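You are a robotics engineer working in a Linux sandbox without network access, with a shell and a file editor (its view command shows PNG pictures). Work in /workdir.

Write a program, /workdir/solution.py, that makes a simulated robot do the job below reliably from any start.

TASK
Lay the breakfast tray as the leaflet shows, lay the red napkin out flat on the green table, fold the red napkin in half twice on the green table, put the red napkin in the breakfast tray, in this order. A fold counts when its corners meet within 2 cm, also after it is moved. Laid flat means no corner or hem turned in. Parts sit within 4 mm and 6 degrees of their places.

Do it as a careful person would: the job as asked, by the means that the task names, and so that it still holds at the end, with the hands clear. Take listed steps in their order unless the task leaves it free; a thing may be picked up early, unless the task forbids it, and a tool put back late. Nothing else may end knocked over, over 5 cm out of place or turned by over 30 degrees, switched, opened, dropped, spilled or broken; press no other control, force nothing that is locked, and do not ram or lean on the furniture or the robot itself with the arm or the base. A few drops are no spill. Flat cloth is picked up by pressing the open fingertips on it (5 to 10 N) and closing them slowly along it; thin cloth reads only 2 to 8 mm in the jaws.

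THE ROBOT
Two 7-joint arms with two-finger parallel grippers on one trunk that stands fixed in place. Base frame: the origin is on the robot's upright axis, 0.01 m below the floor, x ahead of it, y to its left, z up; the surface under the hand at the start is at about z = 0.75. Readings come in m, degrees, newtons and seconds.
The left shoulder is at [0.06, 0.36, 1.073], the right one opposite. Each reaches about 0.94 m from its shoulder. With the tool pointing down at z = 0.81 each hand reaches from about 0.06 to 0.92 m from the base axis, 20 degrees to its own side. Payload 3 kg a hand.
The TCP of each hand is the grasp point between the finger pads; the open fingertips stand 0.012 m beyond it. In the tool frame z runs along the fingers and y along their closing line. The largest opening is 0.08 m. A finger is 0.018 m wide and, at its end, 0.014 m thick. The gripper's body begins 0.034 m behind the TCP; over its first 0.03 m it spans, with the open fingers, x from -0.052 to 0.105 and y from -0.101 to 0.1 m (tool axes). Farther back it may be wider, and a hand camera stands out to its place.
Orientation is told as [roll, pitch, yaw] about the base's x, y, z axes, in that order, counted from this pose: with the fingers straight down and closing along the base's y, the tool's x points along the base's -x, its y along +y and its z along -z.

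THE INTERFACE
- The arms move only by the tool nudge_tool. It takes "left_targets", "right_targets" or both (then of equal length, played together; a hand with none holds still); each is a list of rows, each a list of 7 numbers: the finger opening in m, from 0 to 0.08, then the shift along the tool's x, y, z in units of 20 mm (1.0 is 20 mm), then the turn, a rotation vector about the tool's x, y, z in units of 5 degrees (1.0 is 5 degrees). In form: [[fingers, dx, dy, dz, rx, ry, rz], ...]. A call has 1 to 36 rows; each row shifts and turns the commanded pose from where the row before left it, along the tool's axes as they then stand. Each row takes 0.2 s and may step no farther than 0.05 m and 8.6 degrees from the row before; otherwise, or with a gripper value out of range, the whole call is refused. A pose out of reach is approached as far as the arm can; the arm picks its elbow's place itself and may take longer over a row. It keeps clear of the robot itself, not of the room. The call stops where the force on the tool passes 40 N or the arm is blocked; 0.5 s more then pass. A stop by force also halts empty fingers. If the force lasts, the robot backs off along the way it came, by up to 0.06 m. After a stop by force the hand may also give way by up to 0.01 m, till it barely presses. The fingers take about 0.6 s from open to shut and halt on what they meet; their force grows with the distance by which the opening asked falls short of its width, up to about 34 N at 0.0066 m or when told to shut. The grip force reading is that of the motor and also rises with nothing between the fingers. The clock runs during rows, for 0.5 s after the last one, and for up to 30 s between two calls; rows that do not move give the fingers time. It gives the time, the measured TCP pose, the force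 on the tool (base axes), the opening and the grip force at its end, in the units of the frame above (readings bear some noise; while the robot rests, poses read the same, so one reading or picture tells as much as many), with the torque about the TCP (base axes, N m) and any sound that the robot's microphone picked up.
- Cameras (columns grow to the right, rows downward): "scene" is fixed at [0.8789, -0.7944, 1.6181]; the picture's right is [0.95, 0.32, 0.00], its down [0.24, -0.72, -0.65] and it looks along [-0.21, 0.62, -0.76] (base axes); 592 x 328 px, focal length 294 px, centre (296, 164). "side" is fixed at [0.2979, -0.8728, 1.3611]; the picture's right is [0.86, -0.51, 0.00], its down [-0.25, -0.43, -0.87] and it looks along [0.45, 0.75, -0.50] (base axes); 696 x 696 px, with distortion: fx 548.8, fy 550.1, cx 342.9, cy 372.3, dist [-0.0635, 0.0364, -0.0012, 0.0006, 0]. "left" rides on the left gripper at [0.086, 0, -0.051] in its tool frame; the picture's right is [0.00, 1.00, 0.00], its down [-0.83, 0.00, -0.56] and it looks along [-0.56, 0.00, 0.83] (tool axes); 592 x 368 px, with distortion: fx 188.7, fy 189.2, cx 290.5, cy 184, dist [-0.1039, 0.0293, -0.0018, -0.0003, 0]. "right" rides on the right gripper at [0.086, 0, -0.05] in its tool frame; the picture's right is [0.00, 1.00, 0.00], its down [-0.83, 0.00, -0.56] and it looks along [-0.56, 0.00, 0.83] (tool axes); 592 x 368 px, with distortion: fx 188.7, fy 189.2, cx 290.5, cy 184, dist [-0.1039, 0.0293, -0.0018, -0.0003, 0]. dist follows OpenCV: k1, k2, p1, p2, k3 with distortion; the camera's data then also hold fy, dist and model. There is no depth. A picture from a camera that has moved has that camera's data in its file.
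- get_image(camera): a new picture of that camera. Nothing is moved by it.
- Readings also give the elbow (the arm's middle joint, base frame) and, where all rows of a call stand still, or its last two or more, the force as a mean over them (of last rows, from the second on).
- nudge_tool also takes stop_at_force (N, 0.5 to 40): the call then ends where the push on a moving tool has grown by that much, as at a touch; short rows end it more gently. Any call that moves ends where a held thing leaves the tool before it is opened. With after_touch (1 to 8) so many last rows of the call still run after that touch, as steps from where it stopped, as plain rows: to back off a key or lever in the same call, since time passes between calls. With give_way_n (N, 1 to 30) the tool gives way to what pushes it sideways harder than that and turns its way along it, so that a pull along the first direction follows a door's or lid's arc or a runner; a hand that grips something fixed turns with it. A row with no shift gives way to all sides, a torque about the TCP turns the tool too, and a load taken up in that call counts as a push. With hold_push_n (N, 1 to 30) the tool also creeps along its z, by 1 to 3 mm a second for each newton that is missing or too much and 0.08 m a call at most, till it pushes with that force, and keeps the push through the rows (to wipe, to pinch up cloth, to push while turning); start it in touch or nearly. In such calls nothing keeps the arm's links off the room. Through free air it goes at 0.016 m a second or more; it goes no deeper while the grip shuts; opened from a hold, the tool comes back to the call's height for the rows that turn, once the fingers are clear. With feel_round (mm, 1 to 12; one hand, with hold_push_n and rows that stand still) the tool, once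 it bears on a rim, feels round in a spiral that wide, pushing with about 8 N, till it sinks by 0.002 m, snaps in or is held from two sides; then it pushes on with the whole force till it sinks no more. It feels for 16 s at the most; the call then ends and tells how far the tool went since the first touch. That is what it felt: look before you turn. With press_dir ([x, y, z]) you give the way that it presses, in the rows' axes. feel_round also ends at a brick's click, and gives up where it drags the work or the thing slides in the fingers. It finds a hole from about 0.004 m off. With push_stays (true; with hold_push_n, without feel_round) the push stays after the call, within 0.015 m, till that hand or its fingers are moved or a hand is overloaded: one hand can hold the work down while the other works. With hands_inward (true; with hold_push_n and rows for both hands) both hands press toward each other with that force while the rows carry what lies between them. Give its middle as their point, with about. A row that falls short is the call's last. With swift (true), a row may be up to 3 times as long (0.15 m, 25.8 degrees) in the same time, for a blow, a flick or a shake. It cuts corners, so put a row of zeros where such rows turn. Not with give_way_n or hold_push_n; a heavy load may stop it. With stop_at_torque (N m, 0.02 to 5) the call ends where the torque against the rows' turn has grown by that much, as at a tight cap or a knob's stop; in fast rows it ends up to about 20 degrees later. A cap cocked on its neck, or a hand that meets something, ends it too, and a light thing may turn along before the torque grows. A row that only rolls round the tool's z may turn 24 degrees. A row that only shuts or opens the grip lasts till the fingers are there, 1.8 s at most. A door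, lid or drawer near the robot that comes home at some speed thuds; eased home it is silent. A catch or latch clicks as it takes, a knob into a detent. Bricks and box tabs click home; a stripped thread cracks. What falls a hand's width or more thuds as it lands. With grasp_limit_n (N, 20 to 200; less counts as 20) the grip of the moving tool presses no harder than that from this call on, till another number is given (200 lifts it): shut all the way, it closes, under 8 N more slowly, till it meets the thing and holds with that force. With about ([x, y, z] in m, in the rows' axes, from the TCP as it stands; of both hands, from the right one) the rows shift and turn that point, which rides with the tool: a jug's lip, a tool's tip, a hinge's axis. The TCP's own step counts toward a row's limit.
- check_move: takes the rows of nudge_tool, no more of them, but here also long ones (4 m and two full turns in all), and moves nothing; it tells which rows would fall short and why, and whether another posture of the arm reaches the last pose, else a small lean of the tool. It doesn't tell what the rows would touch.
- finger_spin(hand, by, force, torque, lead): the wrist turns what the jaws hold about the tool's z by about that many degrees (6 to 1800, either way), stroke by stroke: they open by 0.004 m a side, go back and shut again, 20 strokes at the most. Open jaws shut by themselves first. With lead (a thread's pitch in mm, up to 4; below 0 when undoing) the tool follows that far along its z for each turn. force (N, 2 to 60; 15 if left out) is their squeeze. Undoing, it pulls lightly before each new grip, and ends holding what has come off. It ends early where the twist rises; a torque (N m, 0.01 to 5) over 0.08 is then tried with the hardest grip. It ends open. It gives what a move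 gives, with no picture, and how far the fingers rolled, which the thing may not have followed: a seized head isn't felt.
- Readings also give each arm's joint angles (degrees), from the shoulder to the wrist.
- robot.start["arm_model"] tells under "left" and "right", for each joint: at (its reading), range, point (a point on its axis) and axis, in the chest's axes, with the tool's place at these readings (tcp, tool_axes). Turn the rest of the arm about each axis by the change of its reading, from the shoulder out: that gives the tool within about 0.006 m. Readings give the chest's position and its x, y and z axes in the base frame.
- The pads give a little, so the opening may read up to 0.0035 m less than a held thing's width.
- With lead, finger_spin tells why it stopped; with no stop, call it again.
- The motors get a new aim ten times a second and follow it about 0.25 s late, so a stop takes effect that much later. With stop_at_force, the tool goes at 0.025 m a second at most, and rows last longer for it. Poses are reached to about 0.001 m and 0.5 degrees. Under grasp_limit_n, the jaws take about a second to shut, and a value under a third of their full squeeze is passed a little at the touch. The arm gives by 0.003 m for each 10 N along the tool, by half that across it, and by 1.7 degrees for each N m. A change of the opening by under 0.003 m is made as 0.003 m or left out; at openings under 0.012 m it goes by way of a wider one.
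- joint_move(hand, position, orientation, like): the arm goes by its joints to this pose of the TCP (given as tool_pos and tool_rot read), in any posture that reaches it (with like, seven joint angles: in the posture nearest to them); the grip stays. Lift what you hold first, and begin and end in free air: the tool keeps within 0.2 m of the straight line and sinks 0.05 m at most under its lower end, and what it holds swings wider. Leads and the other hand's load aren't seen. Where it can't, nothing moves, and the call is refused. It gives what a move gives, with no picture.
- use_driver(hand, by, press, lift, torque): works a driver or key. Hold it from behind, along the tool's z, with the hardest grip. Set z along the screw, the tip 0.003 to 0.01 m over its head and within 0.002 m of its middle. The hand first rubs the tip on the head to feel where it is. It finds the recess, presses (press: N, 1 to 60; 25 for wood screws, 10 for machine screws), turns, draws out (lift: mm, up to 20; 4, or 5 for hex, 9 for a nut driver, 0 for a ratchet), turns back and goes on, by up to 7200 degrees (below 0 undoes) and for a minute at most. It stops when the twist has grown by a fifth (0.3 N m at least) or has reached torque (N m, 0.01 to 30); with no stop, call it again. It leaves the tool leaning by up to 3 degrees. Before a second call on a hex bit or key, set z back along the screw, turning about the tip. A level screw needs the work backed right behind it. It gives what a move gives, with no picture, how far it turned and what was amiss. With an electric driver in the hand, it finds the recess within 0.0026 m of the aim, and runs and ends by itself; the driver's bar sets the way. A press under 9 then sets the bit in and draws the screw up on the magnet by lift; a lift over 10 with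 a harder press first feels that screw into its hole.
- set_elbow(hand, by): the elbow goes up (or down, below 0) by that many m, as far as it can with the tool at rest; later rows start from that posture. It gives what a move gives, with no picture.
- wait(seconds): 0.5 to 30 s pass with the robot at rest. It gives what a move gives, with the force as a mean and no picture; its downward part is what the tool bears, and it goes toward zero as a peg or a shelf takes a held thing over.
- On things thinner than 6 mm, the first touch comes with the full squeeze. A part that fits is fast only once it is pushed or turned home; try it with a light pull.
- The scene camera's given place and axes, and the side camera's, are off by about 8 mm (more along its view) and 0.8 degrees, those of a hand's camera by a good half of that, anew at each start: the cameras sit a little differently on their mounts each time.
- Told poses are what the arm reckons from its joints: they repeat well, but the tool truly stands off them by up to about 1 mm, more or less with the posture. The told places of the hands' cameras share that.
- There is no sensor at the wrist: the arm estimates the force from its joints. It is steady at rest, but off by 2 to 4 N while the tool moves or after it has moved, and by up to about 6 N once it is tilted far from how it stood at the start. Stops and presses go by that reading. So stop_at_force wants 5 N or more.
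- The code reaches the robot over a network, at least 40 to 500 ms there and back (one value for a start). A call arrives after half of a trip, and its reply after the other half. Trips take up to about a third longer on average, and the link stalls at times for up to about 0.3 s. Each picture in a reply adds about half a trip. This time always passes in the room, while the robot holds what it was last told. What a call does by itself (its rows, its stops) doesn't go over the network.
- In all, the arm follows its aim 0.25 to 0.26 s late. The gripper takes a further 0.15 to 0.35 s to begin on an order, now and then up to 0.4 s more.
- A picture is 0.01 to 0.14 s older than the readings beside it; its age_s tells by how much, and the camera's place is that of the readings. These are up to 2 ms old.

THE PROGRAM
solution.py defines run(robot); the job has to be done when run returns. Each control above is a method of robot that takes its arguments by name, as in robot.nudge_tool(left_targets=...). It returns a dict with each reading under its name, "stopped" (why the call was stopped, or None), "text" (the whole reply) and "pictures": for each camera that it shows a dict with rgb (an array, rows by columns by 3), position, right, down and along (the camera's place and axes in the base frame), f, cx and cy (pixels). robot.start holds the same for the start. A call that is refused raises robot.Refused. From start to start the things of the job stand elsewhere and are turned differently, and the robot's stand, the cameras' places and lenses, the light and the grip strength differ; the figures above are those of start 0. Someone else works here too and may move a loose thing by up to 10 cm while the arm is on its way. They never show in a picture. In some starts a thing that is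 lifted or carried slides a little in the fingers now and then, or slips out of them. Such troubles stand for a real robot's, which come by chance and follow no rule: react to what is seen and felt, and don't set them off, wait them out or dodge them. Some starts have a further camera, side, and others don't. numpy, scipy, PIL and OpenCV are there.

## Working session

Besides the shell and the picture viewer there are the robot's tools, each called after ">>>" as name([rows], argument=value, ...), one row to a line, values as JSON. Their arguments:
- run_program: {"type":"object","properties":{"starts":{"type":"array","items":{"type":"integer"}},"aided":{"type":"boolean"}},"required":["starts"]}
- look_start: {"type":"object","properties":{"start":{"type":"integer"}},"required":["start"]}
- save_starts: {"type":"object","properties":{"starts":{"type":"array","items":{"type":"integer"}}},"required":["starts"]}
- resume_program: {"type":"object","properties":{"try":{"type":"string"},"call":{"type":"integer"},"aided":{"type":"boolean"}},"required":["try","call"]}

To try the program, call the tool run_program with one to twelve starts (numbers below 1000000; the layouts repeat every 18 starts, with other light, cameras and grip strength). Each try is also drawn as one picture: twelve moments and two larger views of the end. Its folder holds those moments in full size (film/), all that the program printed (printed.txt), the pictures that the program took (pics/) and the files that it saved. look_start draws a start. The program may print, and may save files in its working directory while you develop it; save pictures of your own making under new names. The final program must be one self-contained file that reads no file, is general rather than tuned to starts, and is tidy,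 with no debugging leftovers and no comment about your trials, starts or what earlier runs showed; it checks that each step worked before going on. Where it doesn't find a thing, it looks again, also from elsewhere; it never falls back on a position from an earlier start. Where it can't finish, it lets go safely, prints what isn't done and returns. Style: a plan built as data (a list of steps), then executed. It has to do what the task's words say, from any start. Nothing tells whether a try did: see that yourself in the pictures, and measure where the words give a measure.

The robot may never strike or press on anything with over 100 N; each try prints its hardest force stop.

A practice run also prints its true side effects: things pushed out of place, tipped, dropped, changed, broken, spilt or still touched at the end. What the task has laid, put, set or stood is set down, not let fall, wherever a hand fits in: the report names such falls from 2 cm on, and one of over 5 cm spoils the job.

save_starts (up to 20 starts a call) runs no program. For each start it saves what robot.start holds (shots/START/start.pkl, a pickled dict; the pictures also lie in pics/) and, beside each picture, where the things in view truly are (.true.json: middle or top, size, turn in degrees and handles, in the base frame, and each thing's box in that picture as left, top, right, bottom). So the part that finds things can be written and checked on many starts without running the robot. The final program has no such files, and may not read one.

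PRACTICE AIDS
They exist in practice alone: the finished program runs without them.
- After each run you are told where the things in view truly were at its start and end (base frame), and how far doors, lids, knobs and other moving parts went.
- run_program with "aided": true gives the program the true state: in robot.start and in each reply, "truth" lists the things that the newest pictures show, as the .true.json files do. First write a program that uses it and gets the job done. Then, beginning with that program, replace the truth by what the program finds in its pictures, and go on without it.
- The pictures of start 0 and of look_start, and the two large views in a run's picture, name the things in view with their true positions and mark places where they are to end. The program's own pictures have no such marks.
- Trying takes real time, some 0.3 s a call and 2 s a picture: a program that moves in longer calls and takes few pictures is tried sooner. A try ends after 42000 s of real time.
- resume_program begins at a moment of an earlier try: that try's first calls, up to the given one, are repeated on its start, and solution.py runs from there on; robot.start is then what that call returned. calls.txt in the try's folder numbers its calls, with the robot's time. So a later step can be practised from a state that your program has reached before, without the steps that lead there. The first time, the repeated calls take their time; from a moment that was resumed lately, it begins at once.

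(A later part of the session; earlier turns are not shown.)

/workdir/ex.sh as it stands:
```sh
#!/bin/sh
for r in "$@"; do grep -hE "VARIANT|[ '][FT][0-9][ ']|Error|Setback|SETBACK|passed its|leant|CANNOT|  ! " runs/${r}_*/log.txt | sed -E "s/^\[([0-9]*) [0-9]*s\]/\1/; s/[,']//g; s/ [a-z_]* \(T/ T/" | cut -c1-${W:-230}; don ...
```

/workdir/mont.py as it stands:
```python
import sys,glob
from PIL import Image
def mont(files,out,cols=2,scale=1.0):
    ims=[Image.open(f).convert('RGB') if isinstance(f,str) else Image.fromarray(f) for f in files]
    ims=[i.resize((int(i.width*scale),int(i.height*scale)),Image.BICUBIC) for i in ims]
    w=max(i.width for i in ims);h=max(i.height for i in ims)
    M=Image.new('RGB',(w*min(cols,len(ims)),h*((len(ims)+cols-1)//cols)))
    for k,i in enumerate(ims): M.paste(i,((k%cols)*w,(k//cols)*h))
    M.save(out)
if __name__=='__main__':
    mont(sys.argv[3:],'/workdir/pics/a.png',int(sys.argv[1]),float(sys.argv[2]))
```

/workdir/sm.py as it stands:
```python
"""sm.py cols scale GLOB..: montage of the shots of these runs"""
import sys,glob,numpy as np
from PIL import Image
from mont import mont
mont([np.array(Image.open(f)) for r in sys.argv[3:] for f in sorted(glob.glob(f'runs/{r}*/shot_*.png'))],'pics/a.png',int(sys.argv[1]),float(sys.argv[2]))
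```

```bash
cd /workdir && ./ex.sh 135; python3 sm.py 8 .6 135
```

```text
25 T0 True 2 [[-19 -171 3] [34 169 0] [341 192 0] [347 -177 0]] [344 512 366 307 466 370])
28 SETBACK in bring_to_edge the napkin has lost its shapeTraceback (most recent call last):
  File "/workdir/sm.py", line 5, in <module>
    mont([np.array(Image.open(f)) for r in sys.argv[3:] for f in sorted(glob.glob(f'runs/{r}*/shot_*.png'))],'pics/a.png',int(sys.argv[1]),float(sys.argv[2]))
    ~~~~^^^^^^^^^^^^^^^^^^^^^^^^^^^^^^^^^^^^^^^^^^^^^^^^^^^^^^^^^^^^^^^^^^^^^^^^^^^^^^^^^^^^^^^^^^^^^^^^^^^^^^^^^^^^^^^^^^^^^^^^^^^^^^^^^^^^^^^^^^^^^^^^^^^^^^
  File "/workdir/mont.py", line 6, in mont
    w=max(i.width for i in ims);h=max(i.height for i in ims)
ValueError: max() iterable argument is empty
```

View /workdir/pics/a.png

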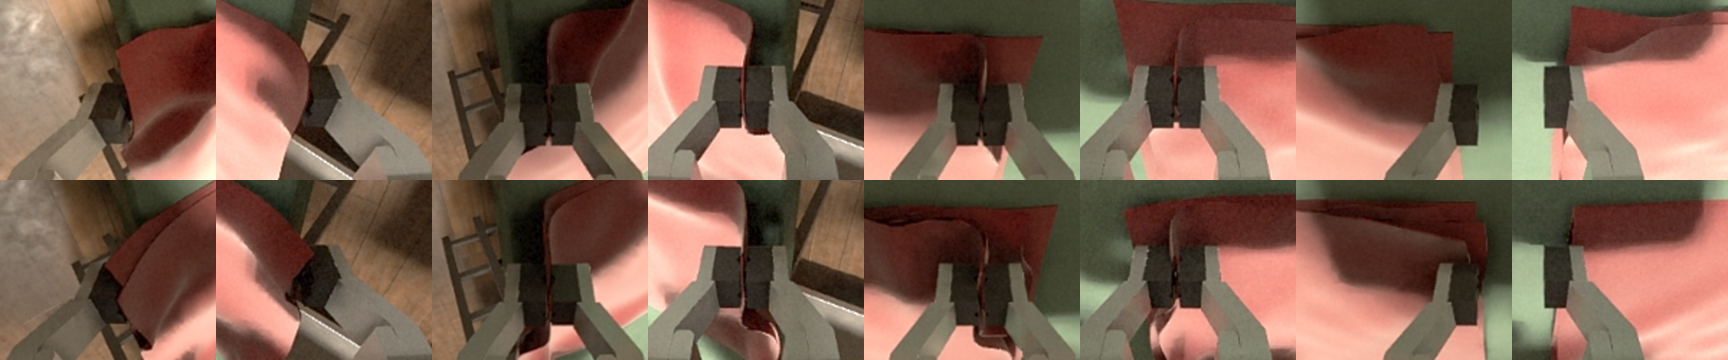

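```bash
cd /workdir && cat t23.py | head -40; ls runs/135_start7 runs/135_start7/pics | head -40
```

```text
"""t23.py RUN_startN..: for each planned lift, the best corner pair at any angle and whether two hands can take it"""
from t1 import *
import re,ast
def states(d):
    last=None
    for l in open(f'runs/{d}/log.txt'):
        if '] sheet' in l and '[[' in l:
            m=re.search(r'sheet \[(.*?)\] (\d+) (\(.*\))',l); o,op,_=ast.literal_eval(m.group(3)); last=(int(l.split()[0][1:]),np.array(o),op)
        elif ('HANG2' in l or 'hang_by_one' in l) and last: yield last; last=None
def sheet_at(R,b,n): return Sheet(b,[R.view(k) for k in (n-1,n)])
if __name__=='__main__':
  for d in sys.argv[1:]:
    R,b=after_tray(d); out=[]
    for n,o,op in states(d):
        try: s=sheet_at(R,b,n)
        except Exception as e: continue
        o=placed(b.table,o/1e3); P=[(a,c) for a,c in product(s.corners,repeat=2) if norm(a.point-c.point)>.2]
        if not P: continue
        a,c=max(P,key=lambda p:hem_likeness(*p)+1e-6*(p[0].point-p[1].point)[1]); ang=bearing(a.point-c.point)-90
        if abs(ang)<60 or hem_likeness(a,c)<.55: continue
        i,j=[int(norm(o-x.point).argmin()) for x in (a,c)]; true=(i-j)%2==1 and max(norm(o[i]-a.point),norm(o[j]-c.point))<.025
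        res=''
        for l,r in ((a,c),(c,a)):
            ahead=wrapped(bearing(l.point-r.point)-90); A=corner_pinches(b,s,'left',l,r.point-l.point,-ahead)[:4]; B=corner_pinches(b,s,'right',r,l.point-r.point,-ahead)[:4]
            res+='L' if not A else 'R' if not B else 'y' if any((lambda L:L.fits(L.place))(Lift(b,{'left':x,'right':y},ahead)) for (_,x),(_,y) in product(A,B)) else 'c'
        side='l' if (a.point+c.point)[1]/2>s.middle[1] else 'r'
        out.append(f'{n}:{op}{side}{ang:.0f}{"T" if true else "f"}{res}')
    print(d[9:],b.table[:2,3],*out,flush=True)
runs/135_start7:
calls.txt
data.pkl
film
film.png
log.txt
pics
printed.txt
solution.py
top_0015.png
top_0018.png
top_0028.png

runs/135_start7/pics:
350_right.json
350_right.png
352_left.json
352_left.png
353_right.json
353_right.png
355_left.json
355_left.png
356_right.json
356_right.png
358_left.json
358_left.png
359_right.json
359_right.png
361_left.json
361_left.png
362_right.json
362_right.png
364_left.json
364_left.png
365_right.json
365_right.png
367_left.json
367_left.png
368_right.json
368_right.png
```

```bash
cd /workdir && ls && wc -l src/* && cat src/92_fold.py
```

```text
J.pkl
__pycache__
arm_model.pkl
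ba.pkl
ba.py
build.sh
cc.py
dev
ed.py
ex.sh
f2.py
f3.py
flat.pkl
fv.py
ik.py
jt.py
lay.py
lg.sh
lib.py
ln.sh
mem.sh
mock.py
mont.py
nl.sh
pad.py
pad2.py
pics
q.py
runs
rv.py
sh.py
shots
sm.py
solution.py
sq.py
src
src_old1
src_old10
src_old11
src_old2
src_old3
src_old4
src_old5
src_old6
src_old7
src_old8
src_old9
start0
sv.py
t1.py
t10.py
t11.py
t12.py
t13.py
t14.py
t15.py
t16.py
t17.py
t18.py
t19.py
t1b.py
t2.py
t20.py
t21.py
t22.py
t23.py
t24.py
t25.py
t26.py
t27.py
t3.py
t30.py
t4.py
t5.py
t6.py
t7.py
t8.py
t9.py
t_list.py
tables.pkl
tc.py
tops.py
tv1.py
tv2.py
tv3.py
tv4.py
tv5.py
vis.py
   135 src/10_base.py
   134 src/20_shapes.py
   179 src/30_view.py
   179 src/40_world.py
   198 src/50_arms.py
   190 src/60_bench.py
   336 src/70_parts.py
   151 src/80_cloth.py
   271 src/85_lift.py
   293 src/90_napkin.py
   168 src/92_fold.py
    91 src/93_tray.py
    66 src/95_plan.py
  2391 total
# ---------------------------------------------------------------- folding the napkin

# The napkin is folded away from the robot, by an end that hangs over the table's near edge.
# A fold has a width, and a range that the jaws read on its layers.
Fold = namedtuple("Fold", "width reads")
FIRST_FOLD = Fold(NAPKIN, (0.001, 0.0029))
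SECOND_FOLD = Fold(NAPKIN / 2, (0.00195, 0.0029))
OVERHANG, CORNER_INSET, BITE = 0.021, 0.02, 0.018
# The lower fingertip scoops the hanging end up while the fingers shut. Each line tells where that tip is,
# ahead of the table's edge and above it, how far the fingers tilt ahead, their opening, and the rows to get there.
SCOOP = np.array([[-0.030, 0.020, 35, OPEN, 0],
                  [-0.028, -0.016, 35, OPEN, 5],
                  [-0.004, -0.028, 35, OPEN, 7],
                  [-0.010, -0.014, 35, OPEN, 3],
                  [-0.008, 0.004, 40, OPEN, 4],
                  [-0.008, 0.006, 35, 0.03, 10],
                  [-0.002, 0.014, 30, 0.014, 6],
                  [0.008, 0.022, 25, 0.0, 6]])
# A point on the upper front edge of the robot's own platform.
PLATFORM_EDGE = np.array([0.165, 0, 0.744])
PALM_EDGES = box((-0.019, 0.019), (-0.104, 0.104), (-0.09, -0.034), 0.008)


def napkin_frame(bench, sheet, length, width, tolerance):
    """The frame under the middle of a napkin that ought to have this size, and its quadrangle."""
    quadrangle = sheet.quadrangle(bench.facing)
    if max(quadrangle.stray, *abs(quadrangle.sides - [length, width] * 2)) > tolerance:
        raise Undone("the napkin has lost its shape")
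    corners = quadrangle.corners
    bench.napkin, bench.facing = at_height(corners.mean(axis=0), bench.top), bearing([1, -1, -1, 1] @ corners)
    return level_frame(bench.napkin, bench.facing), quadrangle


def folding_place(bench, fold):
    """A frame on the table's near edge, as squarely before the robot as the things on the table allow."""
    def cost(edge):
        cloth = placed(edge, box((0.02, NAPKIN + 0.04), (-fold.width / 2, fold.width / 2), (0, 0), 0.02))
        hands = [edge @ tool_frame(pose([ahead, side * (fold.width / 2 - CORNER_INSET), 0.024], -90 * side))
                 for ahead, side in product((0.25, 0.31, 0.37), (1, -1))]
        spare = min(bench.chart.read(off_things, cloth).min(),
                    *(bench.clearance(placed(tool, HAND_BODY), 2) for tool in hands))
        return abs(placed(edge, [0.1, 0, 0])[1]) + 20 * max(0.015 - spare, 0)

    off_things = bench.chart.distance_to(bench.fixed > 0)
    return min((bench.table @ level_frame([-bench.table_half[0], along, 0]) for along in np.arange(-0.3, 0.3, 0.005)),
               key=cost)


def bring_to_edge(bench, fold):
    """Slide the napkin till one end hangs over the table's edge; gives where to take that end, and the far corners.

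    The end is measured while it still lies on the table, and later known by the far corners.
    """
    edge, lengths = folding_place(bench, fold), None
    roomy = folding_place(bench, FIRST_FOLD) @ level_frame([NAPKIN / 2 + 0.04, 0, 0])
    for _ in range(8):
        sheet = look_at_napkin(bench)
        middle, (corners, _, tips, *_) = napkin_frame(bench, sheet, NAPKIN, fold.width, 0.025)
        far, turn = corners[[0, 3]], bearing((inverse(middle) @ edge)[:, 0])
        if bench.within_edges(corners).min() > 0.008:
            near = tips[1:3] + (CORNER_INSET - 0.003) * unit(tips[2:0:-1] - tips[1:3])
            lengths = (sheet.edge[cdist(near, sheet.edge).argmin(axis=1)] - far) @ middle[:3, :3]
        motions = [roomy @ level_frame([abs(left) / 1000, 0, 0], -left) @ inverse(middle)
                   for left in np.array([0, 0.45, 0.7, 1]) * turn if abs(turn - left) < 55]
        if lengths is not None and abs(turn) < 25:
            near = far + lengths @ middle[:3, :3].T
            if abs(placed(inverse(edge), near)[:, 0] + OVERHANG).max() < 0.005:
                return near, far
            end = level_frame(at_height(near.mean(axis=0), bench.top), bearing(near[0] - near[1]) - 90)
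            motions.insert(0, edge @ level_frame([-OVERHANG - 0.002, 0, 0]) @ inverse(end))
        if not any(slide_on_table(bench, sheet, motion) for motion in motions):
            break
    shake_out(bench, look_at_napkin(bench))
    raise Undone("the napkin can't be slid to the table's edge")


class Flip:
    """The way of one hand that takes a corner at the table's edge and turns it over onto a far one.

    Its camera is on the outer side. Far from its shoulder, the fingers tilt ahead.
    """

    def __init__(self, arms, hand, edge, near, far, lean):
        self.arms, self.hand, self.side, self.far, self.lean = arms, hand, SIDE[hand], far, lean
        self.site = edge @ level_frame([0, placed(inverse(edge), near)[1], 0])

    def fingers_at(self, tip, tilt, gap=0.0):
        """The pose in which the fingers tilt ahead and the lower one ends at this offset from the site."""
        tip, ahead = placed(self.site, tip), self.site[:3, 0]
        tilt += np.interp(norm(self.arms.outward(self.hand, tip)), (0.78, 0.88), (0, 30))
        p = tipped(pose(tip, bearing(ahead) - 90 * self.side, self.lean), ahead, tilt)
        return np.r_[placed(tool_frame(p), [0, self.side * gap / 2, -FINGERTIP]), p[3:]]

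    def scooping(self, ahead, above, tilt, gap):
        """The pose for a moment of the scoop: less tilted to clear the platform, less deep to clear the table."""
        for tilt in np.arange(tilt, 0, -0.5):
            p = self.fingers_at([ahead, 0, max(above, 0.006 - gap * np.sin(np.radians(tilt)))], tilt, gap)
            beyond, _, over = (placed(tool_frame(p), PALM_EDGES) - PLATFORM_EDGE).T
            if (over + 2.5 * np.maximum(beyond, 0)).min() > 0:
                break
        return p

    def carrying(self, share):
        """The pose after this share of an arc that is flat enough to leave the lower half where it lies."""
        start = np.array([SCOOP[-1, 0], 0, SCOOP[-1, 1]])
        end = at_height(placed(inverse(self.site), self.far) - [BITE, self.side * CORNER_INSET, 0], 0.012)
        tip = start + (end - start) * (0.6 * share + 0.2 * (1 - np.cos(np.pi * share)))
        rise = 0.133 * (0.6 * (1 - abs(2 * share - 1)) + 0.4 * np.sin(np.pi * share))
        return self.fingers_at(tip + rise * UP, np.interp(share, (0, 0.35), (SCOOP[-1, 2], 0)))

    def parting(self):
        """Going on to this pose, the opened fingers lay the corner down."""
        return self.fingers_at(placed(inverse(self.site) @ tool_frame(self.carrying(1)), FINGERTIP * UP) + [0.04, 0, 0], 0)


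def plan_flips(arms, edge, near, far):
    """A flip for each hand. Close to its shoulder a hand leans inward, as far as the other one leaves room."""
    leans = np.interp([norm(arms.outward(hand, point)) for hand, point in zip(HANDS, near)], (0.24, 0.4), (30, 0))
    leans -= max(leans.sum() - np.degrees((norm(near[0] - near[1]) - 0.135) / 0.265), 0) / 2
    return {hand: Flip(arms, hand, edge, *details) for hand, *details in zip(HANDS, near, far, leans)}


def scoop_up(arms, flips):
    """Take the cloth that hangs over the table's edge by its two faces."""
    arms.move({hand: [flip.fingers_at([0.06, 0.02 * flip.side, 0.13], 15, OPEN)] for hand, flip in flips.items()})
    for hand in HANDS:
        arms.swing(hand, arms.aim[hand], ELBOW_WIDE)
    arms.move({hand: [flip.scooping(*SCOOP[0, :4])] for hand, flip in flips.items()}, 0.12)
    for start, end in zip(SCOOP, SCOOP[1:]):
        moments = np.linspace(start[:4], end[:4], int(end[4]) + 1)[1:]
        arms.glide({hand: [flip.scooping(*moment) for moment in moments] for hand, flip in flips.items()}, end[3])


def fold_napkin(bench, fold):
    """Take the near corners and lay them on the far ones, which are looked at once more on the way."""
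    def carry(shares):
        arms.move({hand: [flip.carrying(share) for share in shares] for hand, flip in flips.items()}, 0.08)

    arms, edge = bench.arms, folding_place(bench, fold)
    flips = plan_flips(arms, edge, *bring_to_edge(bench, fold))
    scoop_up(arms, flips)
    if not all(fold.reads[0] < arms.opening(hand) < fold.reads[1] for hand in HANDS):
        raise Setback("the fingers did not catch the hem neatly")
    carry(np.linspace(0, 0.75, 12)[1:])
    for flip, corner in product(flips.values(), Sheet(bench, [arms.look(hand) for hand in HANDS]).corners):
        if corner.squareness > SQUARE_ENOUGH and norm(corner.point - flip.far) < 0.03:
            flip.far = corner.point
    carry(np.linspace(0.75, 1, 5)[1:])
    held = all(arms.opening(hand) > fold.reads[0] for hand in HANDS)
    arms.jaws(dict.fromkeys(HANDS, 0.016), 5, slides={hand: 0.008 * side for hand, side in SIDE.items()})
    arms.move({hand: [flip.parting()] for hand, flip in flips.items()}, 0.04)
    bench.napkin, bench.facing = bench.napkin + NAPKIN / 4 * edge[:3, 0], bench.facing - 90
    if not held:
        raise Undone("the napkin slipped from the fingers")


def judge_fold(bench, sheet, fold):
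    """Where corners do not meet, one layer stands out, and the outline is larger than half of what it was."""
    _, sides, _, stray, _ = sheet.quadrangle(bench.facing + 90)
    excess = (sides - [NAPKIN / 2, fold.width] * 2) / np.sqrt([1, 2 * fold.width / NAPKIN] * 2)
    if abs(excess).max() > 0.0105 or stray > 0.013:
        raise Undone("the fold is askew")


def check_fold(bench, fold):
    judge_fold(bench, look_at_napkin(bench), fold)
```

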